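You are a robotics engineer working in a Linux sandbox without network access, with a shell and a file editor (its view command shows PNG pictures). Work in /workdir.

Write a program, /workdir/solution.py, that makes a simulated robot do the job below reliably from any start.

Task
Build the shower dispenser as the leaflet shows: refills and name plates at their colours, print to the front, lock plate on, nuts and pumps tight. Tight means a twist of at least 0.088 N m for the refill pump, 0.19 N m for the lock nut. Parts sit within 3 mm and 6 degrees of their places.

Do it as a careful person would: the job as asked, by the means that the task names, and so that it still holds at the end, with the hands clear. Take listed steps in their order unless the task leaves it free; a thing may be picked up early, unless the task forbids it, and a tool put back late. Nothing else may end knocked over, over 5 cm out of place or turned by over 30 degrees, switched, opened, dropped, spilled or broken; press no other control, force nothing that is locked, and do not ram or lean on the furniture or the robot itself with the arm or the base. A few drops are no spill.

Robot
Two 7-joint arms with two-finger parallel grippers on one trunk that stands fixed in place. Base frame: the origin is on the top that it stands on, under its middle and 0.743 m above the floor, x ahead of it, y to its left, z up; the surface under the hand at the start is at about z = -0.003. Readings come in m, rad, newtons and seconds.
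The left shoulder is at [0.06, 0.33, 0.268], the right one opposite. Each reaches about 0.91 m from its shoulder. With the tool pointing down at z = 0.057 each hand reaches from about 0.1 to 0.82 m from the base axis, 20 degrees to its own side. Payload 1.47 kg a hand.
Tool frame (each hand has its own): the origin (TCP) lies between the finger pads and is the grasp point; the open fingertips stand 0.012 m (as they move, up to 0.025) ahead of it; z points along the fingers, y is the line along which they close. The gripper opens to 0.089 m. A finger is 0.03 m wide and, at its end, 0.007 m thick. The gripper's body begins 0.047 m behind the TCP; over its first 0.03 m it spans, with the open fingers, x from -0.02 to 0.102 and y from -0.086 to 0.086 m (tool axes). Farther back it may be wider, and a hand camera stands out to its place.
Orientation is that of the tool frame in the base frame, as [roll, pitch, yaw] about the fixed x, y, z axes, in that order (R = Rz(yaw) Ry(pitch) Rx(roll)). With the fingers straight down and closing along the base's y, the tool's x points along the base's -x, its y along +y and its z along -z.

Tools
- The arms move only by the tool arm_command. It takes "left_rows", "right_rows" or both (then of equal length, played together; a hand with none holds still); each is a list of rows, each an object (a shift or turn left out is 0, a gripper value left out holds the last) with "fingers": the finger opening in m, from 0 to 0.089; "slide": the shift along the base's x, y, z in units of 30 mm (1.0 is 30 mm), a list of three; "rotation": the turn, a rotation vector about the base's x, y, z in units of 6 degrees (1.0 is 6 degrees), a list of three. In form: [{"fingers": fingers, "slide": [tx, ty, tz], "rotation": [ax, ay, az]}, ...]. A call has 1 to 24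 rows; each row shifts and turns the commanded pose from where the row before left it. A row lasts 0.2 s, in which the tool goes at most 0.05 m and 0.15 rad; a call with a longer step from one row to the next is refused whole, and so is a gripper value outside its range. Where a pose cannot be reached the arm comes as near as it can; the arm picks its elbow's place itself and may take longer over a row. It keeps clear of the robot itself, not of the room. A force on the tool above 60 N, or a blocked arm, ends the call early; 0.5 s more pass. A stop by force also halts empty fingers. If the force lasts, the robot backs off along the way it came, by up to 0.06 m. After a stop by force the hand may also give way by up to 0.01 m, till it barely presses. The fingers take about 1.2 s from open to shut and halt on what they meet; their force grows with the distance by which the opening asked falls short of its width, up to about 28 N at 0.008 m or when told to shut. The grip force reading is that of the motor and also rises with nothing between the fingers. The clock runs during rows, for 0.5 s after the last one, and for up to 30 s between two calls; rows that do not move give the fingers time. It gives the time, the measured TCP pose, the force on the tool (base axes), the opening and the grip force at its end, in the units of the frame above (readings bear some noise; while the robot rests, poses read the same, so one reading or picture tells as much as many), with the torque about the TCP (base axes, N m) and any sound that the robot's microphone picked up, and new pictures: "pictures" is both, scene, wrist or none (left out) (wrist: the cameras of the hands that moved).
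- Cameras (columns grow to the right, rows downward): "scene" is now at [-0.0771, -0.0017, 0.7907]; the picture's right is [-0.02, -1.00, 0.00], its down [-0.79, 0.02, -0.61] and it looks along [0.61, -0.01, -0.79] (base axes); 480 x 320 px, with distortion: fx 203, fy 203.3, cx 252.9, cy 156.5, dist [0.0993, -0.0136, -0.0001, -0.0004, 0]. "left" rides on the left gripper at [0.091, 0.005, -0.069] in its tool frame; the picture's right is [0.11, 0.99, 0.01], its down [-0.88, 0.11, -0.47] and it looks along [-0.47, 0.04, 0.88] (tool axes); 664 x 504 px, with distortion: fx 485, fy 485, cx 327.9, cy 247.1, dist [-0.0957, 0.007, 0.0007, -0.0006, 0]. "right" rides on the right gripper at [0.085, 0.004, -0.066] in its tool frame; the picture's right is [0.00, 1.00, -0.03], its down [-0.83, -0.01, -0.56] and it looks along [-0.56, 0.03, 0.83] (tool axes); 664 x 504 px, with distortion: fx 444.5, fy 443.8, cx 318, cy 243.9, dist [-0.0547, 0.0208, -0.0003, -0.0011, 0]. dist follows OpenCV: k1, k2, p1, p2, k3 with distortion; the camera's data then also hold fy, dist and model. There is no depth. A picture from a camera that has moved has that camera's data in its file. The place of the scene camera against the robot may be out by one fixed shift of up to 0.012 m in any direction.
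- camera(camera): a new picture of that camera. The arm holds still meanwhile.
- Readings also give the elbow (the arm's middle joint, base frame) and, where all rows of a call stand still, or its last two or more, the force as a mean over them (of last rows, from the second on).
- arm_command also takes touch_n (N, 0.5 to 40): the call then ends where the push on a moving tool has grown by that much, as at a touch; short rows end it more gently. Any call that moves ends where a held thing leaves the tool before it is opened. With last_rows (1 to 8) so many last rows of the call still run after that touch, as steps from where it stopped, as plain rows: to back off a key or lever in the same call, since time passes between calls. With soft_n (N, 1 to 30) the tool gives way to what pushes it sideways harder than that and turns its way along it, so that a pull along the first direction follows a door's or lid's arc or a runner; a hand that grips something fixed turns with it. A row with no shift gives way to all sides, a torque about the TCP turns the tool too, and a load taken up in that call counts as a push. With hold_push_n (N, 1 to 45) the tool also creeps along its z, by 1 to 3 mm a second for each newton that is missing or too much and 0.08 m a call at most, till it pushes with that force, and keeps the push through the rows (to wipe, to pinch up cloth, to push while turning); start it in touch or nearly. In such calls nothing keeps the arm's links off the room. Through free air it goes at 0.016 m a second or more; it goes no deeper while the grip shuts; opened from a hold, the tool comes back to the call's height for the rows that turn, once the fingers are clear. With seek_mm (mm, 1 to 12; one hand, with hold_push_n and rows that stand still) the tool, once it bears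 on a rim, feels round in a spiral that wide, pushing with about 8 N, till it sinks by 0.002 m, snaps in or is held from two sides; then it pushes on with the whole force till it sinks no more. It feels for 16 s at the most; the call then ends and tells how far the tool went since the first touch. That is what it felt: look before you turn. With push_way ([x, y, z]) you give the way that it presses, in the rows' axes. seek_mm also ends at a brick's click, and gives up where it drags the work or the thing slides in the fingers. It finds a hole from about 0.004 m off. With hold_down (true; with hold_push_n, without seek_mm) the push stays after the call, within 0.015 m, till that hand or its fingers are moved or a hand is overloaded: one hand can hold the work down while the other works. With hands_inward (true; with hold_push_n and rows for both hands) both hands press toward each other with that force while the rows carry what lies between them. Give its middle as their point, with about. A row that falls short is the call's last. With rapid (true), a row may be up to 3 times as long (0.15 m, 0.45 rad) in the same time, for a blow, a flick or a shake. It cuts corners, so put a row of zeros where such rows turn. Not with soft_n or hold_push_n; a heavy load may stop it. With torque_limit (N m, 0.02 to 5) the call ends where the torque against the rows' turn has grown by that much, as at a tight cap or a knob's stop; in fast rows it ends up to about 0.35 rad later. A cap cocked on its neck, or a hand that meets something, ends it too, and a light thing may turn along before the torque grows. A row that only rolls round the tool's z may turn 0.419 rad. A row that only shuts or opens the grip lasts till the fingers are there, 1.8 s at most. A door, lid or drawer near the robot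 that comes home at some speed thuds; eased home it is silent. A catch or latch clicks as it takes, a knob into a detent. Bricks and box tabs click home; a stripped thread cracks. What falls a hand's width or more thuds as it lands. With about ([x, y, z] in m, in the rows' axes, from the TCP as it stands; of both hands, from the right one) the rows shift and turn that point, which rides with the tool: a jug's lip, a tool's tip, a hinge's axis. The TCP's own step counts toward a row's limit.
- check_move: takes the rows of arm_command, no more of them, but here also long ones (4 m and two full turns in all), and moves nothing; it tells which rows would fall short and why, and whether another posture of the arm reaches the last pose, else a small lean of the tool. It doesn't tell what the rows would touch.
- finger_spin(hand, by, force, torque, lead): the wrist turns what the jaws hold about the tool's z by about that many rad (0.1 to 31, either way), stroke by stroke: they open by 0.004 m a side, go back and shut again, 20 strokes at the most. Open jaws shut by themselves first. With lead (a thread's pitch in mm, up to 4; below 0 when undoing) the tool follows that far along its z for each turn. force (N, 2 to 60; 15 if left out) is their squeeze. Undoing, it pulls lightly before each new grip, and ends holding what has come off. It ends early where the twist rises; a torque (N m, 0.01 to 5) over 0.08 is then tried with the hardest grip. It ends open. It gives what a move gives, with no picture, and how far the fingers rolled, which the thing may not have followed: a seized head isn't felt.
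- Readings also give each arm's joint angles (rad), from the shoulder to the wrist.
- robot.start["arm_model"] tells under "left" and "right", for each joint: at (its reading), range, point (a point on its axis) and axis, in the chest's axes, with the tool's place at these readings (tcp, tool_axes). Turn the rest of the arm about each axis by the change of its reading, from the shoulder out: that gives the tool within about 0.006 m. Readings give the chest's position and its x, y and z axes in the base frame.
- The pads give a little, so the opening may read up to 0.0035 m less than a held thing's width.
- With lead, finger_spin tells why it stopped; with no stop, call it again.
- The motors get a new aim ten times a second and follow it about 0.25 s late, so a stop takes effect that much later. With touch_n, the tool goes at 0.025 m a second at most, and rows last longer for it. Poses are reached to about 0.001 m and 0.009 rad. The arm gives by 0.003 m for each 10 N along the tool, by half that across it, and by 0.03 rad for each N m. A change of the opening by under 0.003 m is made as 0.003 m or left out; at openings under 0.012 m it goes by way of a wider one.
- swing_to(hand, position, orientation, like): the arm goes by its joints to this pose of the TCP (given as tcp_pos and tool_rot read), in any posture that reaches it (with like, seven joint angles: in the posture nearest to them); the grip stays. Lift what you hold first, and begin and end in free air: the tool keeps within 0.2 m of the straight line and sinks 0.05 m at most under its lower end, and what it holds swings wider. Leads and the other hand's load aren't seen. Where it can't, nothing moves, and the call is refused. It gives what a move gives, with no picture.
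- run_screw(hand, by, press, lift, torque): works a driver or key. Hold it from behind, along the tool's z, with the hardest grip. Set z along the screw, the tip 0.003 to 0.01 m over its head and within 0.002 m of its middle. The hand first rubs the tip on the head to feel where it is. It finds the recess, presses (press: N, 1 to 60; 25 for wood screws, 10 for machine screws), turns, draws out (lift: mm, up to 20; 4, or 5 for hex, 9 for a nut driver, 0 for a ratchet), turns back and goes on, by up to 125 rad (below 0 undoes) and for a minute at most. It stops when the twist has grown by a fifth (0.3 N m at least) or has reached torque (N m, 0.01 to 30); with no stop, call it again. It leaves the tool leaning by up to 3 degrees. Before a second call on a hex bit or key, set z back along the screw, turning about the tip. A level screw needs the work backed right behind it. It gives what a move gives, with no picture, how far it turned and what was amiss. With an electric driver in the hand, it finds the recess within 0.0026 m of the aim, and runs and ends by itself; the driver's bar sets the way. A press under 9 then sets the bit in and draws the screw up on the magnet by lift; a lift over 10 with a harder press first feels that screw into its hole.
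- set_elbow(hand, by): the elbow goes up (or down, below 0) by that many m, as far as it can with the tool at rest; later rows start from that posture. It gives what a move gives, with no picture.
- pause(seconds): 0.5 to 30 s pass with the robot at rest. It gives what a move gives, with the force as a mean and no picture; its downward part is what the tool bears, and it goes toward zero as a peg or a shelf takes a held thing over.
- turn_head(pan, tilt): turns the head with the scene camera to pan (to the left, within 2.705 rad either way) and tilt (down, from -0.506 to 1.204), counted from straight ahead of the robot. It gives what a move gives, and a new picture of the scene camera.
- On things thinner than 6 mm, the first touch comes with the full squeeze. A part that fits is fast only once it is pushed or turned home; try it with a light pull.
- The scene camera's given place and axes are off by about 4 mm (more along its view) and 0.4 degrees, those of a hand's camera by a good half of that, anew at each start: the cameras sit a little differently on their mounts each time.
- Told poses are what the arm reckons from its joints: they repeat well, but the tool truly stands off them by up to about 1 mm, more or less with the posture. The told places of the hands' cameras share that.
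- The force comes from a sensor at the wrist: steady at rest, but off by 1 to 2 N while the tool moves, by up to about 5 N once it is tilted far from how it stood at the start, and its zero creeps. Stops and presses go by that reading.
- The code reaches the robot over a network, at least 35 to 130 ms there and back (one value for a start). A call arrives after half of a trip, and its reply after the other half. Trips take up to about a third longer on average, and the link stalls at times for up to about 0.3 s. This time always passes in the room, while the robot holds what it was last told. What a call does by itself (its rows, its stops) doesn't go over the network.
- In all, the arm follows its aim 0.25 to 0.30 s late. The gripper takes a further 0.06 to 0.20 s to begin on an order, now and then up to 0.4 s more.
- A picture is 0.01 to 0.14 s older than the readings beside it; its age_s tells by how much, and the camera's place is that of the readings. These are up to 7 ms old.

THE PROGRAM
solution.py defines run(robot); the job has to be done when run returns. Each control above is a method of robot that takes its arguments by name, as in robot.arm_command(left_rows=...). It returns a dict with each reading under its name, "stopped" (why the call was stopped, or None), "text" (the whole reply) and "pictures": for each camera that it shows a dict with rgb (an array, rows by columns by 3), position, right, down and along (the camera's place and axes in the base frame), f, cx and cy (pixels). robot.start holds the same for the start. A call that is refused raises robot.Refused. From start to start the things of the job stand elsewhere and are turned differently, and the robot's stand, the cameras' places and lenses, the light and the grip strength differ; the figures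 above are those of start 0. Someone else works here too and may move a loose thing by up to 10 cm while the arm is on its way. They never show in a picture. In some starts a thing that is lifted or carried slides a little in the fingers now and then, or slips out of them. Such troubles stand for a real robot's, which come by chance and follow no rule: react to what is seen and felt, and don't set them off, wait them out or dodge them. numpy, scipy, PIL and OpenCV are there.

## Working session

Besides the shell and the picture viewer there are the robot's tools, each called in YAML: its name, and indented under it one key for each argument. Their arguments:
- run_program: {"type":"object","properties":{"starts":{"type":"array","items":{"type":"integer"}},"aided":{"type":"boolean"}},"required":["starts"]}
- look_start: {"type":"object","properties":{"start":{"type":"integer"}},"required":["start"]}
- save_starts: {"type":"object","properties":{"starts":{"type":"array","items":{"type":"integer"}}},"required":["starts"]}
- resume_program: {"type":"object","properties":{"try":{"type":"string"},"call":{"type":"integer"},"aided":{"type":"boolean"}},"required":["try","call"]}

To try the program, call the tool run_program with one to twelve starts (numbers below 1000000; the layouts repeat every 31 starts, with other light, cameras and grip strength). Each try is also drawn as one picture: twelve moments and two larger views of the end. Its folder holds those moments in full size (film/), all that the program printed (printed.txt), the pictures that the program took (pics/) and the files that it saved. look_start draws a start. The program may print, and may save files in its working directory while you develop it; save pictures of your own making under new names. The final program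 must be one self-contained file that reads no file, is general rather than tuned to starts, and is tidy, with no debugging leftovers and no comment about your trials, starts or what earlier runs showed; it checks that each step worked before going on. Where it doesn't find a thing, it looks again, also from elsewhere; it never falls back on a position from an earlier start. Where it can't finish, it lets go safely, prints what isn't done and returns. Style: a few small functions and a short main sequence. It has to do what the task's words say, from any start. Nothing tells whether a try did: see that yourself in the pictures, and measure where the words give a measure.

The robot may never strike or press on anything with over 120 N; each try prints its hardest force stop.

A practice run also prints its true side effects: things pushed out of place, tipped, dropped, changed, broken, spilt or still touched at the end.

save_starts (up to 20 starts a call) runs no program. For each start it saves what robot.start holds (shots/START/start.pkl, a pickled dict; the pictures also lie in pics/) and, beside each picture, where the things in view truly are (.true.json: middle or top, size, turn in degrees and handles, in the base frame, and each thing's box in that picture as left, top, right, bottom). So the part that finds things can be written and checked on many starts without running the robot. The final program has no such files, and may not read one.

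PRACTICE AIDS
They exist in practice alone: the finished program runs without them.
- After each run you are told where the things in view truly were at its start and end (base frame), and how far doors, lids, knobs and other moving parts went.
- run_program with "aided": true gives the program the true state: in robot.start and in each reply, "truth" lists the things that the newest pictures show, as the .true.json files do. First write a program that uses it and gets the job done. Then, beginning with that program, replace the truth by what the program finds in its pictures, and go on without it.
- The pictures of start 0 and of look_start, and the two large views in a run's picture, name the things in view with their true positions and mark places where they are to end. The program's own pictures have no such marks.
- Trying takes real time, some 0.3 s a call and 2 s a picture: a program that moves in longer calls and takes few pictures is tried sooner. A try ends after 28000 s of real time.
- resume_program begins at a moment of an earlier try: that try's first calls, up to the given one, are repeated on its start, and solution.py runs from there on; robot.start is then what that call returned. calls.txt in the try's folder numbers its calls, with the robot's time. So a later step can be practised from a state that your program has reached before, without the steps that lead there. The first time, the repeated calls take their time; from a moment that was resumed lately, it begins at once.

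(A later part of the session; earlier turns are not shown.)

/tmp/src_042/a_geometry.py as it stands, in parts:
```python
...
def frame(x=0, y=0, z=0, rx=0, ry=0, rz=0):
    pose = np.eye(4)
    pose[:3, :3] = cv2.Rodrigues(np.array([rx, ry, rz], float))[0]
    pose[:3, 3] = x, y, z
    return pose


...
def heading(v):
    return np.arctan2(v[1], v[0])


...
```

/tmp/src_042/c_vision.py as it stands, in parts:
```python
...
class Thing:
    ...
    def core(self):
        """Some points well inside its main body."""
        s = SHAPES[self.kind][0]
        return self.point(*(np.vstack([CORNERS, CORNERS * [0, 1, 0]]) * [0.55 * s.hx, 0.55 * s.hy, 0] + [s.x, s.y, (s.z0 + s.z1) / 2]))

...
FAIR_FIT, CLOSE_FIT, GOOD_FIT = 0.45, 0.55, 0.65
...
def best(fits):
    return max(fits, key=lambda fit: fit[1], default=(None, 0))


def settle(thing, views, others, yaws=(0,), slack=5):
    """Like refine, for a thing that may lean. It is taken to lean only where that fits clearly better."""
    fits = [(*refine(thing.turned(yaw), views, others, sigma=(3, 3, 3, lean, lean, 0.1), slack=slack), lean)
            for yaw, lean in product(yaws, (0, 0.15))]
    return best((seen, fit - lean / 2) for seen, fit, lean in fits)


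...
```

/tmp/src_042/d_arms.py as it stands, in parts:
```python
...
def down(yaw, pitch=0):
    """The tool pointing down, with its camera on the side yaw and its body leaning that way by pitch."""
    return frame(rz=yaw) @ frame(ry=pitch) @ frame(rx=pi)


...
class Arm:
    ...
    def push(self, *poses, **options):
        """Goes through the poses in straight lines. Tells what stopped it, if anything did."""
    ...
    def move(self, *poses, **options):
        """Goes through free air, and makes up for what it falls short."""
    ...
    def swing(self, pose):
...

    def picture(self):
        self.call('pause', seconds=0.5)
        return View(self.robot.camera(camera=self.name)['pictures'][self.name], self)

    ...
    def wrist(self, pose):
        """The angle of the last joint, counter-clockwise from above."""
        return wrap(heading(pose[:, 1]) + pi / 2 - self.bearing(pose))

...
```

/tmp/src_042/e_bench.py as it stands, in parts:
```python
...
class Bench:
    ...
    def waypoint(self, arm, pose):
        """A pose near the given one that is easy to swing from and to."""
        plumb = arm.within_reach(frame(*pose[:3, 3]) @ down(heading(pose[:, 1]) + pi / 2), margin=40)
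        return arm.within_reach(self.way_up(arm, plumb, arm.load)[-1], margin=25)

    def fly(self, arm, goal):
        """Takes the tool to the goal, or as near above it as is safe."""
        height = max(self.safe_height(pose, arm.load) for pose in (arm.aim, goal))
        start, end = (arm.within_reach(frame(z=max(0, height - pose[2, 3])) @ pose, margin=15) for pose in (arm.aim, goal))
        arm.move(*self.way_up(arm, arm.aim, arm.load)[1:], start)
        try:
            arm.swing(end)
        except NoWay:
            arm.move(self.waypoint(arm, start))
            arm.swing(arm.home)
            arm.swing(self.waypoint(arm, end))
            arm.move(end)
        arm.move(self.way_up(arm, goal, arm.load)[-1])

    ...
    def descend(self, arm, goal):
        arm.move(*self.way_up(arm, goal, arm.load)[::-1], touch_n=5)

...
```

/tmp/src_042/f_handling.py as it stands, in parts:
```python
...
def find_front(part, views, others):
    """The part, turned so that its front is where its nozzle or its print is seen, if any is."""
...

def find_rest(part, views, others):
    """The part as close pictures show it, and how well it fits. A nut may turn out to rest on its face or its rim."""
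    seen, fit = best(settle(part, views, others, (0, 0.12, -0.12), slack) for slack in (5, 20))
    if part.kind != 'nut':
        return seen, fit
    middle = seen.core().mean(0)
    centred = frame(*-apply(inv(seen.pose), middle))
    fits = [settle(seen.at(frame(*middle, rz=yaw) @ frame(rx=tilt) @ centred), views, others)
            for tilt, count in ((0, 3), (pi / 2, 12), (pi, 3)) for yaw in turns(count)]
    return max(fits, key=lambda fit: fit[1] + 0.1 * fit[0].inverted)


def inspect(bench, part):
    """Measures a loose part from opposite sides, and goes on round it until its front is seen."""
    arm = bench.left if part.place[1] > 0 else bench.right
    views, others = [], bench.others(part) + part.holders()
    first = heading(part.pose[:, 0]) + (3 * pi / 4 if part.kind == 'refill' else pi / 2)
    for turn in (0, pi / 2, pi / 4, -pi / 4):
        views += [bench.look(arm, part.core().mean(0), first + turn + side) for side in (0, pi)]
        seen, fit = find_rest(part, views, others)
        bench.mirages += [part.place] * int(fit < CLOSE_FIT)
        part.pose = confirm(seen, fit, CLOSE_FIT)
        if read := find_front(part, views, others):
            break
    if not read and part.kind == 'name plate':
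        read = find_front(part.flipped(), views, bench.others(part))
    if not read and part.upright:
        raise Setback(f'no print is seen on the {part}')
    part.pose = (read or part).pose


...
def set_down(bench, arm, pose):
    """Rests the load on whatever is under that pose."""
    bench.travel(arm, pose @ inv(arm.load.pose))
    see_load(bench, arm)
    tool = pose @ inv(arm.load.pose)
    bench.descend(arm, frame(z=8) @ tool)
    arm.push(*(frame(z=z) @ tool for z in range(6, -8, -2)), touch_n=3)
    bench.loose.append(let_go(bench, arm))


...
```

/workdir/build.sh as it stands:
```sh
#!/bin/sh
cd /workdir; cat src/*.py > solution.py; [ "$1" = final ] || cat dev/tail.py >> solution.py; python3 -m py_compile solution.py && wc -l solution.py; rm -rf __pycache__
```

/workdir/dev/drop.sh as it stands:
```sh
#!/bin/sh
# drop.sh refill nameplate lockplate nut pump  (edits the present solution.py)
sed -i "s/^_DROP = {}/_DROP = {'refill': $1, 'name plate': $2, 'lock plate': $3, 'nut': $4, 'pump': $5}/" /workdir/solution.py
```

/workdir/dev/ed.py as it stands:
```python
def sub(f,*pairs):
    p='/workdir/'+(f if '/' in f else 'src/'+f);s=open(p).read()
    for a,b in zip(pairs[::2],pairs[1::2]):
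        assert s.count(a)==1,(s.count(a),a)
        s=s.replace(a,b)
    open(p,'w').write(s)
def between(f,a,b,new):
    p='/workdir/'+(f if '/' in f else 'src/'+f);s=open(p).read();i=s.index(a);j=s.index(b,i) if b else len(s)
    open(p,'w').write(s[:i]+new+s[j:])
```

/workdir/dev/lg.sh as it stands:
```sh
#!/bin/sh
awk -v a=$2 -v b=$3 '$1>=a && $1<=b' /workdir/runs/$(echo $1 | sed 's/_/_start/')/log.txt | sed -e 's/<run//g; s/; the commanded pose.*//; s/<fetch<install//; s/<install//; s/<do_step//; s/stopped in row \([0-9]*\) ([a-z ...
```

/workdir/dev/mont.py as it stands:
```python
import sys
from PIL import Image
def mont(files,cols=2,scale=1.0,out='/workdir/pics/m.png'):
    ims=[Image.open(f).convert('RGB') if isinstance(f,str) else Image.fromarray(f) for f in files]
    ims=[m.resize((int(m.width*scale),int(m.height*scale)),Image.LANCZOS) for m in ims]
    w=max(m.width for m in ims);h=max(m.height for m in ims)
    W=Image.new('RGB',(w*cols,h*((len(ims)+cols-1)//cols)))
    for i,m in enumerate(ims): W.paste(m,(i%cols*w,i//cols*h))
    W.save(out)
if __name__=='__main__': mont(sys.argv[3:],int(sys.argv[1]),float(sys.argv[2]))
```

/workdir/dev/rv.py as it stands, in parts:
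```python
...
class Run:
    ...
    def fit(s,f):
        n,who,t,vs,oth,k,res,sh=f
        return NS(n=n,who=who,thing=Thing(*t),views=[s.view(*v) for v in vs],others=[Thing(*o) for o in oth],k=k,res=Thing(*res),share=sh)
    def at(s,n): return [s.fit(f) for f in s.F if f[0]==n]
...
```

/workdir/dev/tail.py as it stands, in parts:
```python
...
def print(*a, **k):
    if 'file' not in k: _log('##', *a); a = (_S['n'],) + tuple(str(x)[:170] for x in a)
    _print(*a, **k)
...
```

```bash
cd /workdir && PYTHONPATH=dev python3 -B - <<'E'
from ed import *
sub('f_handling.py',
"""    bench.descend(arm, frame(z=8) @ tool)
    arm.push(*(frame(z=z) @ tool for z in range(6, -8, -2)), touch_n=3)""",
"""    bench.descend(arm, frame(z=16) @ tool)
    arm.push(*(frame(z=z) @ tool for z in range(14, -8, -2)), touch_n=3)""",
"""    fits = [settle(seen.at(frame(*middle, rz=yaw) @ frame(rx=tilt) @ centred), views, others)
            for tilt, count in ((0, 3), (pi / 2, 12), (pi, 3)) for yaw in turns(count)]
    return max(fits, key=lambda fit: fit[1] + 0.1 * fit[0].inverted)
""",
"""    on_boss, on_rim, on_face = (best(settle(seen.at(frame(*middle, rz=yaw) @ frame(rx=tilt) @ centred), views, others)
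                                     for yaw in turns(count)) for tilt, count in ((0, 3), (pi / 2, 18), (pi, 3)))
    return best([on_boss if on_boss[1] > on_face[1] + 0.1 else on_face, on_rim])
""",
"""        if read := find_front(part, views, others):
            break
""",
"""        if (read := find_front(part, views, others)) and (turn or fit > GOOD_FIT):
            break
""")
sub('d_arms.py',
"""    def picture(self):
""",
"""    def glide(self, pose):
        \"\"\"Goes in a straight line between two plumb poses, with the wrist turning within its range.\"\"\"
        steps = np.linspace(*([*end[:3, 3], self.wrist(end)] for end in (self.aim, pose)), 7)
        self.move(*(frame(*place) @ down(heading(place - self.shoulder) + wrist) for *place, wrist in steps))

    def picture(self):
""")
sub('e_bench.py',
"""            arm.swing(arm.home)
            arm.swing(self.waypoint(arm, end))
            arm.move(end)
""",
"""            with suppress(NoWay):
                arm.swing(arm.home)
                arm.swing(self.waypoint(arm, end))
            arm.glide(self.waypoint(arm, end))
            arm.move(end)
""")
E
cat > dev/t42.py <<'E'
from rv import *
import glob
for d in sorted(glob.glob('../runs/03[4-9]_*')+glob.glob('../runs/04*')):
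    name=d[8:].replace('start','')
    try: R=Run(name)
    except Exception: continue
    seen=set();out=[]
    for f in R.F:
        if f[2][0]=='nut' and f[0] not in seen and ('inspect' in f[1] or 'find_rest' in f[1]) and len(seen)<4:
            seen.add(f[0]);F=R.fit(f);s,fit=find_rest(F.thing,F.views,F.others)
            out.append('%d:%s %.2f z%.0f'%(f[0],'up' if s.upright else 'INV' if s.inverted else 'RIM',fit,s.core().mean(0)[2]))
    print(name,' | '.join(out),flush=True)
E
cd dev && time python3 -u -B t42.py; cd ..; cat runs/034_*/log.txt | grep "FIT.* inspect\|FIT inspect" | awk '{for(i=5;i<=NF;i++) if($i ~ /^0\.[0-9][0-9]$/){k=$(i-1); if($i<0.65) lo[k]++; n[k]++; break}} END{for(k in n) print k, n[k], lo[k]+0}'
```

```text
034_104 316:up 0.84 z13 | 322:up 0.88 z13 | 415:up 0.85 z13 | 421:up 0.84 z13
034_62 380:up 0.88 z11 | 426:up 0.87 z11 | 515:up 0.80 z11
034_63 308:up 0.80 z10 | 398:up 0.85 z9
034_64 
034_65 298:up 0.84 z11 | 409:up 0.81 z10 | 454:up 0.81 z11 | 500:up 0.80 z11
034_66 301:up 0.88 z13 | 421:up 0.87 z13
034_67 301:up 0.89 z7 | 348:up 0.88 z7 | 448:up 0.86 z8
034_68 309:up 0.86 z11 | 412:up 0.84 z11
034_69 298:up 0.77 z14 | 392:up 0.81 z14
034_70 301:up 0.84 z6 | 395:up 0.78 z6
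034_80 341:up 0.81 z11 | 443:up 0.87 z11
034_88 305:up 0.83 z13 | 350:up 0.84 z12 | 398:up 0.78 z13 | 404:up 0.80 z13
035_68 
036_68 
037_68 
038_64 
039_65 
040_10 328:up 0.82 z11 | 388:RIM 0.82 z10 | 434:RIM 0.11 z13 | 478:RIM 0.32 z2
040_12 318:up 0.84 z4 | 416:up 0.82 z4 | 462:up 0.85 z4 | 513:INV 0.88 z-4
040_14 386:up 0.84 z9 | 481:up 0.82 z9 | 531:up 0.78 z4 | 575:up 0.79 z4
040_5 307:up 0.87 z7 | 354:up 0.86 z7 | 404:INV 0.85 z3 | 495:up 0.83 z7
040_7 317:up 0.80 z14 | 425:up 0.83 z14 | 476:up 0.93 z11
040_8 313:up 0.89 z7 | 412:up 0.87 z7 | 463:up 0.89 z2
041_7 
042_10 324:up 0.83 z11 | 374:RIM 0.58 z10 | 426:RIM 0.58 z11 | 470:RIM 0.58 z11
042_12 317:up 0.86 z5 | 430:up 0.86 z5 | 482:up 0.87 z2
042_14 315:up 0.85 z9 | 409:up 0.81 z9 | 458:up 0.79 z5 | 504:INV 0.80 z-1
042_5 308:up 0.88 z7 | 359:up 0.84 z7 | 464:INV 0.88 z2 | 489:INV 0.84 z-2
042_7 311:up 0.79 z14 | 396:up 0.84 z14 | 455:RIM 0.81 z13 | 478:RIM 0.88 z18
042_8 308:up 0.89 z7 | 416:up 0.88 z7 | 467:INV 0.90 z-2 | 494:RIM 0.85 z6
nut 37 1
pump 34 0
plate 58 0
refill 36 0
real	7m4.993s
user	6m58.181s
sys	0m1.574s
```

```bash
cd /workdir && PYTHONPATH=dev python3 -B - <<'E'
from ed import *
between('dev/tail.py','_DROP = {}','_RESUME = None','')
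E
rm dev/drop.sh; ./build.sh; grep -c "DROP" solution.py; rm -rf /tmp/src_043; cp -r src /tmp/src_043; df -h /workdir | tail -1
```

```text
1545 solution.py
0
/dev/vda        252G   11G   71G  14% /
```

run_program:
  starts: [71,72,74,75,76,77,78,79,81,82,83,84]

```text
start 71: the program ran to its end; ended at 1653 s after 827 calls; force stops 0; side effects: none; picture: runs/043_start71/film.png
truly, at the start (base frame, m): dispenser stand middle [0.507, 0.045, 0.06], turned 164.0 degrees; shampoo refill middle [0.524, -0.233, 0.056], turned 83.0 degrees; shampoo plate middle [0.533, -0.129, 0.014], turned 85.0 degrees; conditioner refill middle [0.463, -0.203, 0.056], turned -12.0 degrees; conditioner plate middle [0.428, -0.147, 0.014], turned 81.0 degrees; body wash refill middle [0.593, -0.223, 0.056], turned -51.0 degrees; body wash plate middle [0.593, -0.129, 0.014], turned -89.0 degrees; lock plate middle [0.559, 0.402, 0.013], turned 150.0 degrees; lock nut middle [0.579, 0.302, 0.006], turned -85.0 degrees; lock nut middle [0.503, 0.364, 0.006], turned -118.0 degrees; refill pump middle [0.58, 0.252, 0.046], turned 64.0 degrees; refill pump middle [0.488, 0.273, 0.042], turned 81.0 degrees; refill pump middle [0.41, 0.329, 0.042], turned 98.0 degrees; pump tray middle [0.529, 0.34, 0.028], turned 64.0 degrees; bottle tray middle [0.522, -0.176, 0.002], turned 90.0 degrees; shower dispenser leaflet middle [0.209, 0.026, 0.128], turned 81.0 degrees
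truly, at the end (base frame, m): dispenser stand middle [0.507, 0.045, 0.06], turned 164.0 degrees; shampoo refill middle [0.555, 0.017, 0.065], turned 163.0 degrees; conditioner refill middle [0.503, 0.033, 0.065], turned 163.0 degrees; conditioner plate middle [0.517, 0.082, 0.024], turned 164.0 degrees; body wash refill middle [0.452, 0.047, 0.065], turned 164.0 degrees; body wash plate middle [0.465, 0.096, 0.024], turned 165.0 degrees; lock plate middle [0.503, 0.032, 0.106], turned -16.0 degrees; lock nut middle [0.413, 0.058, 0.115], turned 156.0 degrees; lock nut middle [0.594, 0.007, 0.115], turned 122.0 degrees; refill pump middle [0.504, 0.036, 0.107], turned 163.0 degrees; refill pump middle [0.556, 0.021, 0.107], turned 163.0 degrees; refill pump middle [0.453, 0.05, 0.107], turned 162.0 degrees
733 Once more, as the pump is not where it was expected.
825 The dispenser is built.
827 clock 1652.5 cpu 228

start 72: the program ran to its end; ended at 1780 s after 921 calls; force stops 0; side effects: none; picture: runs/043_start72/film.png
truly, at the start (base frame, m): dispenser stand middle [0.541, -0.001, 0.068], turned 54.0 degrees; shampoo refill middle [0.371, -0.279, 0.064], turned 66.0 degrees; shampoo plate middle [0.446, -0.192, 0.018], turned 84.0 degrees; conditioner refill middle [0.433, -0.303, 0.064], turned -126.0 degrees; conditioner plate middle [0.533, -0.201, 0.018], turned -90.0 degrees; body wash refill middle [0.553, -0.305, 0.064], turned -7.0 degrees; body wash plate middle [0.383, -0.181, 0.018], turned -92.0 degrees; lock plate middle [0.472, 0.35, 0.016], turned -160.0 degrees; lock nut middle [0.533, 0.267, 0.009], turned -172.0 degrees; lock nut middle [0.451, 0.243, 0.009], turned -122.0 degrees; refill pump middle [0.606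, 0.25, 0.053], turned 117.0 degrees; refill pump middle [0.522, 0.222, 0.053], turned 94.0 degrees; refill pump middle [0.437, 0.195, 0.053], turned 141.0 degrees; bottle tray middle [0.451, -0.251, 0.004], turned 85.0 degrees; pump tray middle [0.499, 0.281, 0.033], turned 108.0 degrees; shower dispenser leaflet middle [0.19, 0.072, 0.13], turned 86.0 degrees
truly, at the end (base frame, m): dispenser stand middle [0.541, 0.0, 0.068], turned 54.0 degrees; shampoo refill middle [0.495, -0.04, 0.074], turned 52.0 degrees; shampoo plate middle [0.54, -0.073, 0.028], turned 54.0 degrees; conditioner refill middle [0.529, 0.009, 0.074], turned 53.0 degrees; conditioner plate middle [0.575, -0.024, 0.028], turned 54.0 degrees; body wash refill middle [0.564, 0.057, 0.074], turned 52.0 degrees; body wash plate middle [0.609, 0.024, 0.028], turned 54.0 degrees; lock plate middle [0.53, 0.009, 0.118], turned 54.0 degrees; lock nut middle [0.469, -0.075, 0.129], turned 61.0 degrees; lock nut middle [0.59, 0.092, 0.129], turned -123.0 degrees; refill pump middle [0.532, 0.007, 0.119], turned 54.0 degrees; refill pump middle [0.498, -0.042, 0.119], turned 55.0 degrees; refill pump middle [0.567, 0.055, 0.119], turned 56.0 degrees
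237 Once more, as the teal name plate is not in its place.
919 The dispenser is built.
921 clock 1779.7 cpu 227

start 74: the program ran to its end; ended at 2642 s after 1015 calls; force stops 0; side effects: none; picture: runs/043_start74/film.png
truly, at the start (base frame, m): dispenser stand middle [0.478, -0.11, 0.055], turned -33.0 degrees; shampoo refill middle [0.583, -0.366, 0.051], turned 131.0 degrees; shampoo plate middle [0.413, -0.25, 0.01], turned -101.0 degrees; conditioner refill middle [0.47, -0.382, 0.051], turned 16.0 degrees; conditioner plate middle [0.519, -0.272, 0.01], turned 78.0 degrees; body wash refill middle [0.394, -0.349, 0.051], turned -126.0 degrees; body wash plate middle [0.569, -0.282, 0.01], turned 90.0 degrees; lock plate middle [0.519, 0.258, 0.009], turned 9.0 degrees; lock nut middle [0.539, 0.186, 0.002], turned 133.0 degrees; lock nut middle [0.47, 0.2, 0.002], turned 68.0 degrees; refill pump middle [0.612, 0.14, 0.041], turned 93.0 degrees; refill pump middle [0.533, 0.136, 0.041], turned 93.0 degrees; refill pump middle [0.454, 0.132, 0.041], turned 93.0 degrees; bottle tray middle [0.496, -0.324, -0.002], turned 77.0 degrees; shower dispenser leaflet middle [0.203, 0.037, 0.124], turned 93.0 degrees; yellow t-shirt middle [0.341, -0.561, 0.023], its own corners (two of the hem, then the upper outer ends) [[0.337, -0.482, -0.007], [0.345, -0.554, -0.007], [0.242, -0.61, -0.008], [0.418, -0.507, -0.008]], the middle of its top edge [0.318, -0.645, -0.004], 20% lying open
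truly, at the end (base frame, m): dispenser stand middle [0.478, -0.11, 0.055], turned -33.0 degrees; shampoo refill middle [0.441, -0.07, 0.06], turned -33.0 degrees; shampoo plate middle [0.413, -0.25, 0.01], turned -101.0 degrees; conditioner refill middle [0.541, -0.293, 0.022], turned -48.0 degrees; conditioner plate middle [0.541, -0.244, 0.003], turned 77.0 degrees; body wash refill middle [0.53, -0.129, 0.06], turned -34.0 degrees; lock plate middle [0.519, 0.258, 0.009], turned 9.0 degrees; lock nut middle [0.539, 0.186, 0.002], turned 133.0 degrees; lock nut middle [0.47, 0.2, 0.002], turned 68.0 degrees; refill pump middle [0.612, 0.14, 0.041], turned 93.0 degrees; refill pump middle [0.533, 0.136, 0.041], turned 93.0 degrees; refill pump middle [0.454, 0.132, 0.041], turned 93.0 degrees
143 Once more, as the purple refill slipped out of the fingers.
198 Once more, as something is in the way to the purple refill.
253 Once more, as something is in the way to the purple refill.
308 Once more, as something is in the way to the purple refill.
364 Once more, as something is in the way to the purple refill.
419 Once more, as something is in the way to the purple refill.
474 Once more, as something is in the way to the purple refill.
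565 Once more, as something is in the way to the purple refill.
621 Once more, as something is in the way to the purple refill.
678 Once more, as something is in the way to the purple refill.
733 Once more, as something is in the way to the purple refill.
788 Once more, as something is in the way to the purple refill.
844 Once more, as something is in the way to the purple refill.
901 Once more, as something is in the way to the purple refill.
962 Once more, as the purple name plate is not where it was expected.
1014 Stopped, as no hand can take a refill to its seat. Not fitted: purple refill, orange name plate, purple name plate, teal name plate, lock plate, brass nut, brass nut, pum
1015 clock 2641.5 cpu 2133

start 75: the program ran to its end; ended at 1695 s after 895 calls; force stops 0; side effects: none; picture: runs/043_start75/film.png
truly, at the start (base frame, m): dispenser stand middle [0.458, 0.091, 0.06], turned 123.0 degrees; shampoo refill middle [0.45, -0.232, 0.056], turned -11.0 degrees; shampoo plate middle [0.609, -0.111, 0.011], turned -68.0 degrees; conditioner refill middle [0.556, -0.233, 0.056], turned 106.0 degrees; conditioner plate middle [0.438, -0.106, 0.011], turned -78.0 degrees; body wash refill middle [0.645, -0.183, 0.056], turned 56.0 degrees; body wash plate middle [0.512, -0.103, 0.011], turned -81.0 degrees; lock plate middle [0.512, 0.443, 0.01], turned 150.0 degrees; lock nut middle [0.52, 0.377, 0.002], turned -59.0 degrees; lock nut middle [0.455, 0.404, 0.002], turned 115.0 degrees; refill pump middle [0.543, 0.297, 0.041], turned 76.0 degrees; refill pump middle [0.486, 0.316, 0.045], turned 76.0 degrees; refill pump middle [0.402, 0.338, 0.045], turned 76.0 degrees; bottle tray middle [0.547, -0.161, -0.002], turned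 100.0 degrees; shower dispenser leaflet middle [0.19, 0.013, 0.123], turned 90.0 degrees; pump tray middle [0.498, 0.376, 0.026], turned 76.0 degrees
truly, at the end (base frame, m): dispenser stand middle [0.455, 0.093, 0.06], turned 124.0 degrees; shampoo refill middle [0.476, 0.037, 0.066], turned 122.0 degrees; shampoo plate middle [0.522, 0.067, 0.021], turned 125.0 degrees; conditioner refill middle [0.443, 0.085, 0.066], turned 123.0 degrees; body wash refill middle [0.411, 0.133, 0.066], turned 123.0 degrees; lock plate middle [0.444, 0.085, 0.11], turned -56.0 degrees; lock nut middle [0.387, 0.169, 0.12], turned -103.0 degrees; lock nut middle [0.5, 0.001, 0.12], turned 45.0 degrees; refill pump middle [0.414, 0.135, 0.111], turned 126.0 degrees; refill pump middle [0.446, 0.087, 0.111], turned 122.0 degrees; refill pump middle [0.479, 0.039, 0.111], turned 121.0 degrees
893 The dispenser is built.
895 clock 1694.9 cpu 186

start 76: the program ran to its end; ended at 1472 s after 764 calls; force stops 0; side effects: none; picture: runs/043_start76/film.png
truly, at the start (base frame, m): dispenser stand middle [0.543, 0.017, 0.065], turned -21.0 degrees; shampoo refill middle [0.441, -0.302, 0.061], turned 43.0 degrees; shampoo plate middle [0.541, -0.19, 0.015], turned 87.0 degrees; conditioner refill middle [0.628, -0.289, 0.061], turned 12.0 degrees; conditioner plate middle [0.609, -0.19, 0.015], turned -85.0 degrees; body wash refill middle [0.55, -0.274, 0.061], turned -101.0 degrees; body wash plate middle [0.426, -0.194, 0.015], turned -85.0 degrees; lock plate middle [0.479, 0.339, 0.014], turned 171.0 degrees; lock nut middle [0.497, 0.274, 0.006], turned -10.0 degrees; lock nut middle [0.401, 0.271, 0.006], turned -151.0 degrees; refill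 pump middle [0.569, 0.21, 0.05], turned 91.0 degrees; refill pump middle [0.48, 0.208, 0.05], turned 82.0 degrees; refill pump middle [0.391, 0.208, 0.05], turned 132.0 degrees; shower dispenser leaflet middle [0.19, 0.006, 0.127], turned 89.0 degrees; pump tray middle [0.476, 0.271, 0.031], turned 91.0 degrees; bottle tray middle [0.533, -0.233, 0.002], turned 95.0 degrees
truly, at the end (base frame, m): dispenser stand middle [0.542, 0.017, 0.065], turned -21.0 degrees; shampoo refill middle [0.493, 0.053, 0.072], turned -22.0 degrees; shampoo plate middle [0.471, 0.0, 0.026], turned -21.0 degrees; conditioner refill middle [0.547, 0.032, 0.072], turned -21.0 degrees; conditioner plate middle [0.527, -0.021, 0.026], turned -21.0 degrees; body wash refill middle [0.603, 0.01, 0.072], turned -22.0 degrees; body wash plate middle [0.583, -0.044, 0.026], turned -21.0 degrees; lock plate middle [0.547, 0.031, 0.116], turned 158.0 degrees; lock nut middle [0.451, 0.068, 0.127], turned -168.0 degrees; refill pump middle [0.491, 0.049, 0.117], turned -22.0 degrees; refill pump middle [0.546, 0.029, 0.117], turned -22.0 degrees; refill pump middle [0.602, 0.006, 0.117], turned -22.0 degrees
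762 The dispenser is built.
764 clock 1472.4 cpu 190

start 77: the program ran to its end; ended at 1545 s after 828 calls; force stops 0; side effects: none; picture: runs/043_start77/film.png
truly, at the start (base frame, m): dispenser stand middle [0.509, 0.035, 0.069], turned 46.0 degrees; shampoo refill middle [0.656, -0.264, 0.065], turned 110.0 degrees; shampoo plate middle [0.471, -0.152, 0.019], turned -75.0 degrees; conditioner refill middle [0.447, -0.283, 0.065], turned -131.0 degrees; conditioner plate middle [0.535, -0.17, 0.019], turned 87.0 degrees; body wash refill middle [0.539, -0.25, 0.065], turned 135.0 degrees; body wash plate middle [0.61, -0.174, 0.019], turned 87.0 degrees; lock plate middle [0.519, 0.392, 0.018], turned 41.0 degrees; lock nut middle [0.581, 0.335, 0.01], turned -110.0 degrees; lock nut middle [0.515, 0.298, 0.01], turned -75.0 degrees; refill pump middle [0.656, 0.305, 0.054], turned 114.0 degrees; refill pump middle [0.575, 0.267, 0.054], turned 73.0 degrees; refill pump middle [0.493, 0.232, 0.054], turned 114.0 degrees; shower dispenser leaflet middle [0.219, 0.021, 0.131], turned 83.0 degrees; pump tray middle [0.546, 0.324, 0.035], turned 114.0 degrees; bottle tray middle [0.545, -0.22, 0.006], turned 89.0 degrees
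truly, at the end (base frame, m): dispenser stand middle [0.509, 0.035, 0.069], turned 46.0 degrees; shampoo refill middle [0.457, 0.004, 0.076], turned 46.0 degrees; shampoo plate middle [0.498, -0.037, 0.03], turned 46.0 degrees; conditioner refill middle [0.499, 0.046, 0.076], turned 45.0 degrees; conditioner plate middle [0.539, 0.006, 0.03], turned 46.0 degrees; body wash refill middle [0.54, 0.088, 0.076], turned 45.0 degrees; body wash plate middle [0.581, 0.049, 0.03], turned 46.0 degrees; lock plate middle [0.498, 0.046, 0.12], turned 46.0 degrees; lock nut middle [0.571, 0.12, 0.131], turned 156.0 degrees; lock nut middle [0.427, -0.029, 0.131], turned -170.0 degrees; refill pump middle [0.46, 0.001, 0.121], turned 46.0 degrees; refill pump middle [0.502, 0.043, 0.121], turned 47.0 degrees; refill pump middle [0.542, 0.085, 0.121], turned 48.0 degrees
826 The dispenser is built.
828 clock 1545.3 cpu 181

start 78: the program ran to its end; ended at 1445 s after 749 calls; force stops 0; side effects: none; picture: runs/043_start78/film.png
truly, at the start (base frame, m): dispenser stand middle [0.423, 0.03, 0.062], turned 119.0 degrees; shampoo refill middle [0.413, -0.248, 0.058], turned -70.0 degrees; shampoo plate middle [0.569, -0.159, 0.017], turned 92.0 degrees; conditioner refill middle [0.592, -0.262, 0.058], turned 28.0 degrees; conditioner plate middle [0.417, -0.177, 0.017], turned 96.0 degrees; body wash refill middle [0.513, -0.271, 0.058], turned 25.0 degrees; body wash plate middle [0.497, -0.185, 0.017], turned -69.0 degrees; lock plate middle [0.506, 0.375, 0.016], turned 177.0 degrees; lock nut middle [0.535, 0.307, 0.009], turned 62.0 degrees; lock nut middle [0.475, 0.314, 0.009], turned -15.0 degrees; refill pump middle [0.553, 0.235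, 0.048], turned 73.0 degrees; refill pump middle [0.455, 0.267, 0.045], turned 55.0 degrees; refill pump middle [0.402, 0.281, 0.048], turned 73.0 degrees; bottle tray middle [0.507, -0.208, 0.005], turned 93.0 degrees; pump tray middle [0.491, 0.312, 0.031], turned 73.0 degrees; shower dispenser leaflet middle [0.203, 0.059, 0.131], turned 88.0 degrees
truly, at the end (base frame, m): dispenser stand middle [0.422, 0.029, 0.062], turned 118.0 degrees; shampoo refill middle [0.435, -0.023, 0.067], turned 118.0 degrees; shampoo plate middle [0.48, 0.0, 0.027], turned 118.0 degrees; conditioner refill middle [0.41, 0.022, 0.067], turned 118.0 degrees; body wash refill middle [0.386, 0.069, 0.067], turned 118.0 degrees; lock plate middle [0.41, 0.024, 0.107], turned 118.0 degrees; lock nut middle [0.367, 0.104, 0.116], turned 122.0 degrees; lock nut middle [0.454, -0.058, 0.116], turned 55.0 degrees; refill pump middle [0.389, 0.071, 0.108], turned 117.0 degrees; refill pump middle [0.413, 0.024, 0.108], turned 117.0 degrees; refill pump middle [0.438, -0.022, 0.108], turned 116.0 degrees
747 The dispenser is built.
749 clock 1444.8 cpu 176

start 79: the program ran to its end; ended at 1593 s after 791 calls; force stops 0; side effects: none; picture: runs/043_start79/film.png
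truly, at the start (base frame, m): dispenser stand middle [0.494, -0.009, 0.064], turned -3.0 degrees; shampoo refill middle [0.64, -0.299, 0.06], turned -65.0 degrees; shampoo plate middle [0.625, -0.166, 0.014], turned 94.0 degrees; conditioner refill middle [0.451, -0.279, 0.06], turned 15.0 degrees; conditioner plate middle [0.441, -0.163, 0.014], turned 91.0 degrees; body wash refill middle [0.532, -0.301, 0.06], turned -28.0 degrees; body wash plate middle [0.527, -0.186, 0.014], turned -75.0 degrees; lock plate middle [0.541, 0.344, 0.012], turned 179.0 degrees; lock nut middle [0.566, 0.26, 0.005], turned 154.0 degrees; lock nut middle [0.468, 0.271, 0.005], turned -176.0 degrees; refill pump middle [0.626, 0.212, 0.049], turned 87.0 degrees; refill pump middle [0.537, 0.217, 0.049], turned 87.0 degrees; refill pump middle [0.448, 0.221, 0.049], turned 65.0 degrees; bottle tray middle [0.549, -0.229, 0.0], turned 93.0 degrees; shower dispenser leaflet middle [0.24, 0.074, 0.126], turned 81.0 degrees; yellow t-shirt middle [0.351, -0.47, 0.025], its own corners (two of the hem, then the upper outer ends) [[0.349, -0.391, -0.006], [0.355, -0.463, -0.006], [0.251, -0.516, -0.006], [0.43, -0.418, -0.006]], the middle of its top edge [0.326, -0.553, -0.002], 20% lying open
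truly, at the end (base frame, m): dispenser stand middle [0.494, -0.009, 0.064], turned -3.0 degrees; shampoo refill middle [0.436, 0.01, 0.07], turned -3.0 degrees; shampoo plate middle [0.432, -0.047, 0.024], turned -3.0 degrees; conditioner refill middle [0.494, 0.006, 0.07], turned -4.0 degrees; conditioner plate middle [0.492, -0.051, 0.024], turned -3.0 degrees; body wash refill middle [0.554, 0.001, 0.07], turned -4.0 degrees; body wash plate middle [0.551, -0.055, 0.024], turned -2.0 degrees; lock plate middle [0.494, 0.006, 0.115], turned -4.0 degrees; lock nut middle [0.391, 0.011, 0.125], turned 90.0 degrees; lock nut middle [0.598, 0.0, 0.125], turned 148.0 degrees; refill pump middle [0.436, 0.006, 0.116], turned -5.0 degrees; refill pump middle [0.494, 0.002, 0.116], turned -2.0 degrees; refill pump middle [0.553, -0.002, 0.116], turned -3.0 degrees
789 The dispenser is built.
791 clock 1593.0 cpu 179

start 81: the program ran to its end; ended at 5379 s after 2668 calls; force stops 0; side effects: none; picture: runs/043_start81/film.png
truly, at the start (base frame, m): dispenser stand middle [0.525, 0.034, 0.06], turned -133.0 degrees; shampoo refill middle [0.592, -0.268, 0.056], turned -102.0 degrees; shampoo plate middle [0.539, -0.147, 0.011], turned 80.0 degrees; conditioner refill middle [0.525, -0.24, 0.056], turned -138.0 degrees; conditioner plate middle [0.427, -0.167, 0.011], turned 97.0 degrees; body wash refill middle [0.434, -0.246, 0.056], turned 30.0 degrees; body wash plate middle [0.626, -0.133, 0.011], turned 98.0 degrees; lock plate middle [0.49, 0.419, 0.01], turned -17.0 degrees; lock nut middle [0.521, 0.337, 0.003], turned 89.0 degrees; lock nut middle [0.437, 0.338, 0.003], turned -164.0 degrees; refill pump middle [0.574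, 0.282, 0.045], turned 87.0 degrees; refill pump middle [0.488, 0.286, 0.045], turned 117.0 degrees; refill pump middle [0.401, 0.291, 0.045], turned 87.0 degrees; pump tray middle [0.487, 0.348, 0.027], turned 87.0 degrees; bottle tray middle [0.529, -0.208, -0.002], turned 93.0 degrees; shower dispenser leaflet middle [0.202, 0.006, 0.124], turned 91.0 degrees
truly, at the end (base frame, m): dispenser stand middle [0.508, -0.017, 0.063], turned -123.0 degrees; shampoo refill middle [0.551, 0.025, 0.067], turned -123.0 degrees; shampoo plate middle [0.506, 0.052, 0.02], turned -123.0 degrees; conditioner refill middle [0.521, -0.024, 0.07], turned -123.0 degrees; conditioner plate middle [0.475, 0.003, 0.023], turned -123.0 degrees; body wash refill middle [0.489, -0.073, 0.073], turned -124.0 degrees; body wash plate middle [0.443, -0.045, 0.026], turned -123.0 degrees; lock plate middle [0.519, -0.022, 0.113], turned -123.0 degrees; lock nut middle [0.575, 0.064, 0.118], turned 95.0 degrees; lock nut middle [0.465, -0.105, 0.128], turned -9.0 degrees; refill pump middle [0.554, 0.275, 0.018], turned 73.0 degrees; refill pump middle [0.35, 0.106, 0.01], turned 150.0 degrees; refill pump middle [0.401, 0.292, 0.045], turned 79.0 degrees
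 as stopped in row 3 (left hand): the force on the tool changed by as much as was asked; the commanded pose now lies on the row's line, as far along as the tool
2027 Once more, as stopped in row 7 (left hand): the force on the tool changed by as much as was asked; the commanded pose now lies on the row's line, as far along as the tool
2032 Once more, as stopped in row 7 (left hand): the force on the tool changed by as much as was asked; the commanded pose now lies on the row's line, as far along as the tool
2108 Once more, as the stand is not where it was expected.
2115 Once more, as the stand is not where it was expected.
2119 Once more, as the stand is not where it was expected.
2198 Once more, as the stand is not where it was expected.
2202 Once more, as the stand is not where it was expected.
2205 Once more, as the stand is not where it was expected.
2271 Once more, as the pump is not where it was expected.
2363 Once more, as the stand is not where it was expected.
2367 Once more, as the stand is not where it was expected.
2372 Once more, as the stand is not where it was expected.
2444 Once more, as stopped in row 3 (left hand): the force on the tool changed by as much as was asked; the commanded pose now lies on the row's line, as far along as the tool
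2450 Once more, as stopped in row 3 (left hand): the force on the tool changed by as much as was asked; the commanded pose now lies on the row's line, as far along as the tool
2461 Once more, as the pump does not go into its seat.
2546 Once more, as the pump does not go into its seat.
2553 Once more, as stopped in row 3 (left hand): the force on the tool changed by as much as was asked; the commanded pose now lies on the row's line, as far along as the tool
2560 Once more, as stopped in row 3 (left hand): the force on the tool changed by as much as was asked; the commanded pose now lies on the row's line, as far along as the tool
2566 Once more, as stopped in row 7 (left hand): the force on the tool changed by as much as was asked; the commanded pose now lies on the row's line, as far along as the tool
2571 Once more, as stopped in row 7 (left hand): the force on the tool changed by as much as was asked; the commanded pose now lies on the row's line, as far along as the tool
2648 Once more, as the stand is not where it was expected.
2653 Once more, as the stand is not where it was expected.
2658 Stopped, as the stand is not where it was expected. Not fitted: pump, pump, pump.
2668 clock 5379.3 cpu 2489

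start 82: the program ran to its end; ended at 1561 s after 850 calls; force stops 0; side effects: none; picture: runs/043_start82/film.png
truly, at the start (base frame, m): dispenser stand middle [0.502, 0.071, 0.063], turned -86.0 degrees; shampoo refill middle [0.434, -0.224, 0.059], turned 168.0 degrees; shampoo plate middle [0.458, -0.141, 0.016], turned 97.0 degrees; conditioner refill middle [0.362, -0.24, 0.059], turned 156.0 degrees; conditioner plate middle [0.351, -0.125, 0.016], turned -102.0 degrees; body wash refill middle [0.503, -0.273, 0.059], turned 0.0 degrees; body wash plate middle [0.508, -0.164, 0.016], turned 88.0 degrees; lock plate middle [0.53, 0.42, 0.014], turned 2.0 degrees; lock nut middle [0.594, 0.352, 0.007], turned 97.0 degrees; lock nut middle [0.516, 0.342, 0.007], turned 30.0 degrees; refill pump middle [0.625, 0.295, 0.049], turned 93.0 degrees; refill pump middle [0.541, 0.291, 0.049], turned 96.0 degrees; refill pump middle [0.457, 0.286, 0.049], turned 93.0 degrees; bottle tray middle [0.441, -0.203, 0.003], turned 86.0 degrees; shower dispenser leaflet middle [0.194, 0.064, 0.129], turned 86.0 degrees; pump tray middle [0.535, 0.35, 0.031], turned 93.0 degrees
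truly, at the end (base frame, m): dispenser stand middle [0.499, 0.071, 0.063], turned -86.0 degrees; shampoo refill middle [0.51, 0.128, 0.069], turned -87.0 degrees; shampoo plate middle [0.456, 0.125, 0.026], turned -86.0 degrees; conditioner refill middle [0.513, 0.072, 0.069], turned -87.0 degrees; conditioner plate middle [0.459, 0.068, 0.026], turned -86.0 degrees; body wash refill middle [0.516, 0.015, 0.069], turned -88.0 degrees; body wash plate middle [0.463, 0.012, 0.026], turned -86.0 degrees; lock plate middle [0.512, 0.071, 0.112], turned 94.0 degrees; lock nut middle [0.507, 0.17, 0.121], turned 48.0 degrees; lock nut middle [0.519, -0.026, 0.121], turned 166.0 degrees; refill pump middle [0.506, 0.128, 0.113], turned -90.0 degrees; refill pump middle [0.51, 0.072, 0.113], turned -90.0 degrees; refill pump middle [0.513, 0.015, 0.113], turned -90.0 degrees
848 The dispenser is built.
850 clock 1560.9 cpu 179

start 83: the program ran to its end; ended at 1640 s after 819 calls; force stops 0; side effects: none; picture: runs/043_start83/film.png
truly, at the start (base frame, m): dispenser stand middle [0.572, -0.015, 0.057], turned 104.0 degrees; shampoo refill middle [0.593, -0.283, 0.053], turned 25.0 degrees; shampoo plate middle [0.484, -0.238, 0.011], turned -77.0 degrees; conditioner refill middle [0.528, -0.326, 0.053], turned -144.0 degrees; conditioner plate middle [0.564, -0.221, 0.011], turned -91.0 degrees; body wash refill middle [0.425, -0.326, 0.053], turned 17.0 degrees; body wash plate middle [0.41, -0.212, 0.011], turned -81.0 degrees; lock plate middle [0.496, 0.34, 0.01], turned -165.0 degrees; lock nut middle [0.543, 0.294, 0.003], turned 109.0 degrees; lock nut middle [0.456, 0.254, 0.003], turned -81.0 degrees; refill pump middle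 [0.575, 0.216, 0.043], turned 87.0 degrees; refill pump middle [0.494, 0.221, 0.043], turned 87.0 degrees; refill pump middle [0.412, 0.224, 0.043], turned 46.0 degrees; pump tray middle [0.494, 0.279, 0.026], turned 87.0 degrees; bottle tray middle [0.513, -0.272, -0.001], turned 99.0 degrees; shower dispenser leaflet middle [0.206, -0.03, 0.125], turned 98.0 degrees
truly, at the end (base frame, m): dispenser stand middle [0.57, -0.015, 0.057], turned 103.0 degrees; shampoo refill middle [0.568, -0.071, 0.063], turned 102.0 degrees; shampoo plate middle [0.619, -0.06, 0.021], turned 103.0 degrees; conditioner refill middle [0.557, -0.018, 0.063], turned 103.0 degrees; body wash refill middle [0.545, 0.035, 0.063], turned 102.0 degrees; lock plate middle [0.557, -0.018, 0.104], turned 103.0 degrees; lock nut middle [0.578, -0.11, 0.113], turned 44.0 degrees; lock nut middle [0.535, 0.075, 0.113], turned 27.0 degrees; refill pump middle [0.548, 0.036, 0.105], turned 103.0 degrees; refill pump middle [0.56, -0.018, 0.105], turned 102.0 degrees; refill pump middle [0.571, -0.07, 0.105], turned 102.0 degrees
817 The dispenser is built.
819 clock 1639.5 cpu 179

start 84: the program ran to its end; ended at 1554 s after 793 calls; force stops 0; side effects: none; picture: runs/043_start84/film.png
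truly, at the start (base frame, m): dispenser stand middle [0.484, -0.07, 0.057], turned -11.0 degrees; shampoo refill middle [0.444, -0.34, 0.053], turned -83.0 degrees; shampoo plate middle [0.365, -0.27, 0.013], turned -70.0 degrees; conditioner refill middle [0.374, -0.362, 0.053], turned -45.0 degrees; conditioner plate middle [0.524, -0.27, 0.013], turned -102.0 degrees; body wash refill middle [0.529, -0.37, 0.053], turned -93.0 degrees; body wash plate middle [0.445, -0.265, 0.013], turned -80.0 degrees; lock plate middle [0.521, 0.256, 0.011], turned -41.0 degrees; lock nut middle [0.514, 0.191, 0.005], turned 85.0 degrees; lock nut middle [0.461, 0.242, 0.005], turned 90.0 degrees; refill pump middle [0.535, 0.117, 0.043], turned 60.0 degrees; refill pump middle [0.465, 0.156, 0.043], turned 17.0 degrees; refill pump middle [0.398, 0.196, 0.043], turned 60.0 degrees; bottle tray middle [0.462, -0.308, 0.0], turned 92.0 degrees; shower dispenser leaflet middle [0.181, -0.044, 0.127], turned 92.0 degrees; pump tray middle [0.491, 0.207, 0.026], turned 60.0 degrees
truly, at the end (base frame, m): dispenser stand middle [0.484, -0.07, 0.057], turned -11.0 degrees; shampoo refill middle [0.436, -0.046, 0.063], turned -11.0 degrees; shampoo plate middle [0.425, -0.096, 0.022], turned -11.0 degrees; conditioner refill middle [0.486, -0.057, 0.063], turned -12.0 degrees; conditioner plate middle [0.477, -0.106, 0.022], turned -11.0 degrees; body wash refill middle [0.538, -0.067, 0.063], turned -12.0 degrees; body wash plate middle [0.529, -0.116, 0.022], turned -11.0 degrees; lock plate middle [0.486, -0.057, 0.102], turned 168.0 degrees; lock nut middle [0.396, -0.039, 0.112], turned -176.0 degrees; lock nut middle [0.577, -0.075, 0.112], turned -6.0 degrees; refill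 pump middle [0.435, -0.049, 0.103], turned -9.0 degrees; refill pump middle [0.486, -0.06, 0.103], turned -9.0 degrees; refill pump middle [0.538, -0.071, 0.103], turned -10.0 degrees
791 The dispenser is built.
793 clock 1554.0 cpu 184
```

```bash
cd /workdir && grep "##\|DONE" runs/043_start81/log.txt | cut -c1-110 | head -24; grep "FIT sight_stand\|FIT survey" runs/043_start81/log.txt | awk '{print $1,$6,$7,$8,$9,$10,$11,$12}' | awk 'NR%3==1' | head -16
```

```text
123 233 DONE orange refill
154 288 DONE purple refill
186 351 DONE teal refill
216 415 DONE orange name plate
247 471 DONE purple name plate
279 527 DONE teal name plate
316 598 DONE lock plate
966 1235 ## Once more, as the brass nut does not get tight.
1010 1292 ## Once more, as the brass nut is not in its place.
1066 1383 DONE brass nut
1285 1684 DONE brass nut
1310 1755 ## Once more, as the pump does not go into its seat.
1314 1761 ## Once more, as the left arm fell short.
1319 1765 ## Once more, as the stand is not where it was expected.
1390 1968 ## Once more, as something is in the way to the pump.
1461 2165 ## Once more, as stopped in row 3 (left hand): the force on the tool changed by as much as was asked
1472 2195 ## Once more, as the pump does not go into its seat.
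1479 2207 ## Once more, as stopped in row 3 (left hand): the force on the tool changed by as much as was asked
1560 2433 ## Once more, as the pump does not go into its seat.
1567 2444 ## Once more, as stopped in row 3 (left hand): the force on the tool changed by as much as was asked
1573 2455 ## Once more, as stopped in row 3 (left hand): the force on the tool changed by as much as was asked
1654 2690 ## Once more, as the pump does not go into its seat.
1661 2701 ## Once more, as stopped in row 3 (left hand): the force on the tool changed by as much as was asked
1673 2735 ## Once more, as the pump does not go into its seat.
96 0.74 [537.4 23.4 -8.9] [-133.1 0. ]
144 0.90 [535.5 24.9 -8.9] [-133.6 0. ]
182 0.66 [537.4 25. -8.9] [-133.1 0. ]
238 0.74 [535.6 24.6 -8.9] [-133.4 0. ]
274 0.72 [535.9 24.6 -8.9] [-133.4 0. ]
316 0.73 [536.8 25.6 -8.9] [-131.8 0. ]
1007 0.71 [536.8 24.1 -8.9] [-132.5 0. ]
1040 0.68 [536. 23.9 -8.9] [-132.4 0. ]
1282 0.76 [536.9 26. -8.9] [-132. 0.] d
1307 0.62 [535.2 26. -8.9] [-132.1 0. ]
1368 0.56 [511.5 -23. -8.9] [-128.3 0. ]
1459 0.47 [510.7 -22.7 -8.9] [-128.8 0. ]
1476 0.51 [511.5 -23.6 -8.9] [-128.3 0. ]
1553 0.48 [511.9 -23.1 -8.9] [-128.4 0. ]
1571 0.51 [512.1 -24.1 -8.9] [-127.9 0. ]
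1647 0.51 [511.7 -24.3 -8.9] [-127.9 0. ]
```

```bash
cd /workdir && F='fly<\|picture<\|grip<look\|take_stock pump\|sight_stand\|FIT survey\|SETBACK\|FREED\|find_seated'; sh dev/lg.sh 043_74 138 199 150 | grep -v "$F" | grep -v "brass\|lock plate 0" | head -30; grep -B2 "something is in" runs/043_start74/log.txt | grep " pick" | grep -v SETB| sed 's/<fetch[a-z_<]*//; s/stopped in row/S/; s/ (.*//; s/  */ /g'| cut -c1-100 | head -8; python3 -B dev/rv.py 043_74 196 v196 v189
```

```text
139 256 FIT pick purple refill 0.73 [470.3 -382.4 -4. ] [15.4 0. ] d [-0.1 -0.1 0. ] [0. 0. 0.2]
140 258 grip<pick r [470. -382.2 142.1] y15.3 F [0.0, -0.6, 0.2] T 0.01 w52.7 
141 261 pick r [470.4 -382.4 82. ] y15.3 F [0.2, -0.5, 0.1] T 0.0 w52.7 
142 263 grip<pick r [470.2 -382.4 81.6] y15.3 F [0.4, -0.8, 0.1] T -0.01 w43.2 
143 264 ## Once more, as the purple refill slipped out of the fingers.
173 308 SEATED purple refill False
173 308 FIT detect<find_parts<take_stock orange refill 0.81 [583.6 -366.3 -3.7] [42.3 0. ] d [-0.4 -0.3 1. ] [0. 0. 1.4]
173 308 FIT detect<find_parts<take_stock purple refill 0.30 [555. -293.7 -12.3] [45.7 0. ] d [-1. 0.3 -7.6] [0. 0. 4.8]
173 308 FIT detect<find_parts<take_stock orange name plate 0.80 [413.4 -250.2 -5.3] [79.3 0. ] d [1.4 1.8 -0.1] [0. 0. -5.5]
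173 308 FIT detect<find_parts<take_stock purple name plate 0.50 [531.7 -242.2 -8.4] [71.2 0. ] d [-2.3 -2.2 -3.2] [0. 0. 0.6]
173 308 FIT detect<find_parts<take_stock teal name plate 0.37 [588.6 -292.1 -6. ] [74.7 8.4] d [-1.4 -0.1 -0.8] [3.4 -7.7 3.7]
183 353 FIT detect<find_parts<take_stock purple refill 0.78 [502.3 -332.6 23.1] [-46.3 89.3] d [-3.7 5.4 -2.5] [11.2 12.2 -2.6]
183 353 FIT detect<find_parts<take_stock purple name plate 0.81 [527.2 -241.4 1.5] [-102.9 87.2] d [-0.8 2.6 5.5] [11.4 -6.4 7.1]
183 353 FIT detect<find_parts<take_stock teal name plate 0.85 [589.2 -288.7 8.2] [-102.3 71. ] d [1.2 -0.7 1.8] [2.1 18.9 -8.2]
190 396 FIT find_rest<inspect purple refill 0.83 [502.6 -332.9 22.8] [-46.3 89.3] d [0.3 -0.3 -0.4] [0. 0. 6.8]
190 396 RELAY (array([620. , -12. , 14.6]), array([45., 90.])) dt6.1
190 396 PLAN ('right', 'purple refill', array([-90. , 55.6]), [(array([8.1, 66.8]), '1.1'), (array([12. , 66.8]), '2.0')]) dt6.1
193 409 grip<pick r [512.6 -330.8 220.3] y33.0 F [-0.4, -0.8, 0.5] T 0.0 w66.6 
194 416 move<descend<pick r [512.6 -331. 82.2] y32.9 F [-0.4, -0.8, 0.2] T 0.0 w66.6 
196 417 FIT pick purple refill 0.60 [502.4 -333.1 22.8] [-46. 89.3] d [-0.2 -0.2 0. ] [-0. -0. 0.3]
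197 418 grip<pick r [512.7 -330.9 82.5] y32.9 F [-0.5, -0.8, 0.3] T -0.01 w52.7 
198 420 pick r [512.6 -331. 70.2] y33.0 F [-0.8, -1.0, 2.3] T -0.01 w52.7 STOP3 touch
198 420 ## Once more, as something is in the way to the purple refill.
198 420 pick<run<run r [ 512.6 -331. 70.2] y33.0 F [-0.8, -1.0, 2.3] T -0.01 w52.7 S 3
252 572 FIT pick<run<run purple refill 0.69 [ 501.7 -332.1 22.3] [-46.9 89.8] d [-0.2 0.1 0. ] [ 0. 
253 574 pick<run<run r [ 564.4 -280.6 69.5] y47.8 F [0.2, -0.7, 1.1] T -0.03 w47.3 S 2
307 726 FIT pick<run<run purple refill 0.75 [ 502.8 -332.8 21.9] [-45.9 89.9] d [ 0.7 -0.5 0. ] [ 0.
308 728 pick<run<run r [ 545.7 -298.9 69.6] y-125.4 F [-0.2, -0.5, 0.7] T -0.04 w52.7 S 3
364 886 pick<run<run r [ 512.1 -330.8 70.3] y33.2 F [-0.5, -0.4, 1.7] T -0.06 w52.7 S 2
418 1034 FIT pick<run<run purple refill 0.74 [ 502.4 -332. 22.5] [-46.4 89.5] d [0.5 0.1 0. ] [-0. 0
419 1036 pick<run<run r [ 564.4 -279.2 70.5] y-131.1 F [-0.3, 0.2, 2.0] T 0.0 w47.3 S 2Traceback (most recent call last):
  File "/workdir/dev/rv.py", line 43, in <module>
    if a[0]=='v': ims.append(cv2.resize(R.view(int(a[1:])).lens['rgb'],(500,380),interpolation=cv2.INTER_AREA));continue
                                        ~~~~~~^^^^^^^^^^^^
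  File "/workdir/dev/rv.py", line 19, in view
    _,pic,png,name,pose,w,tr=s.V[n]
                             ~~~^^^
KeyError: 189
```

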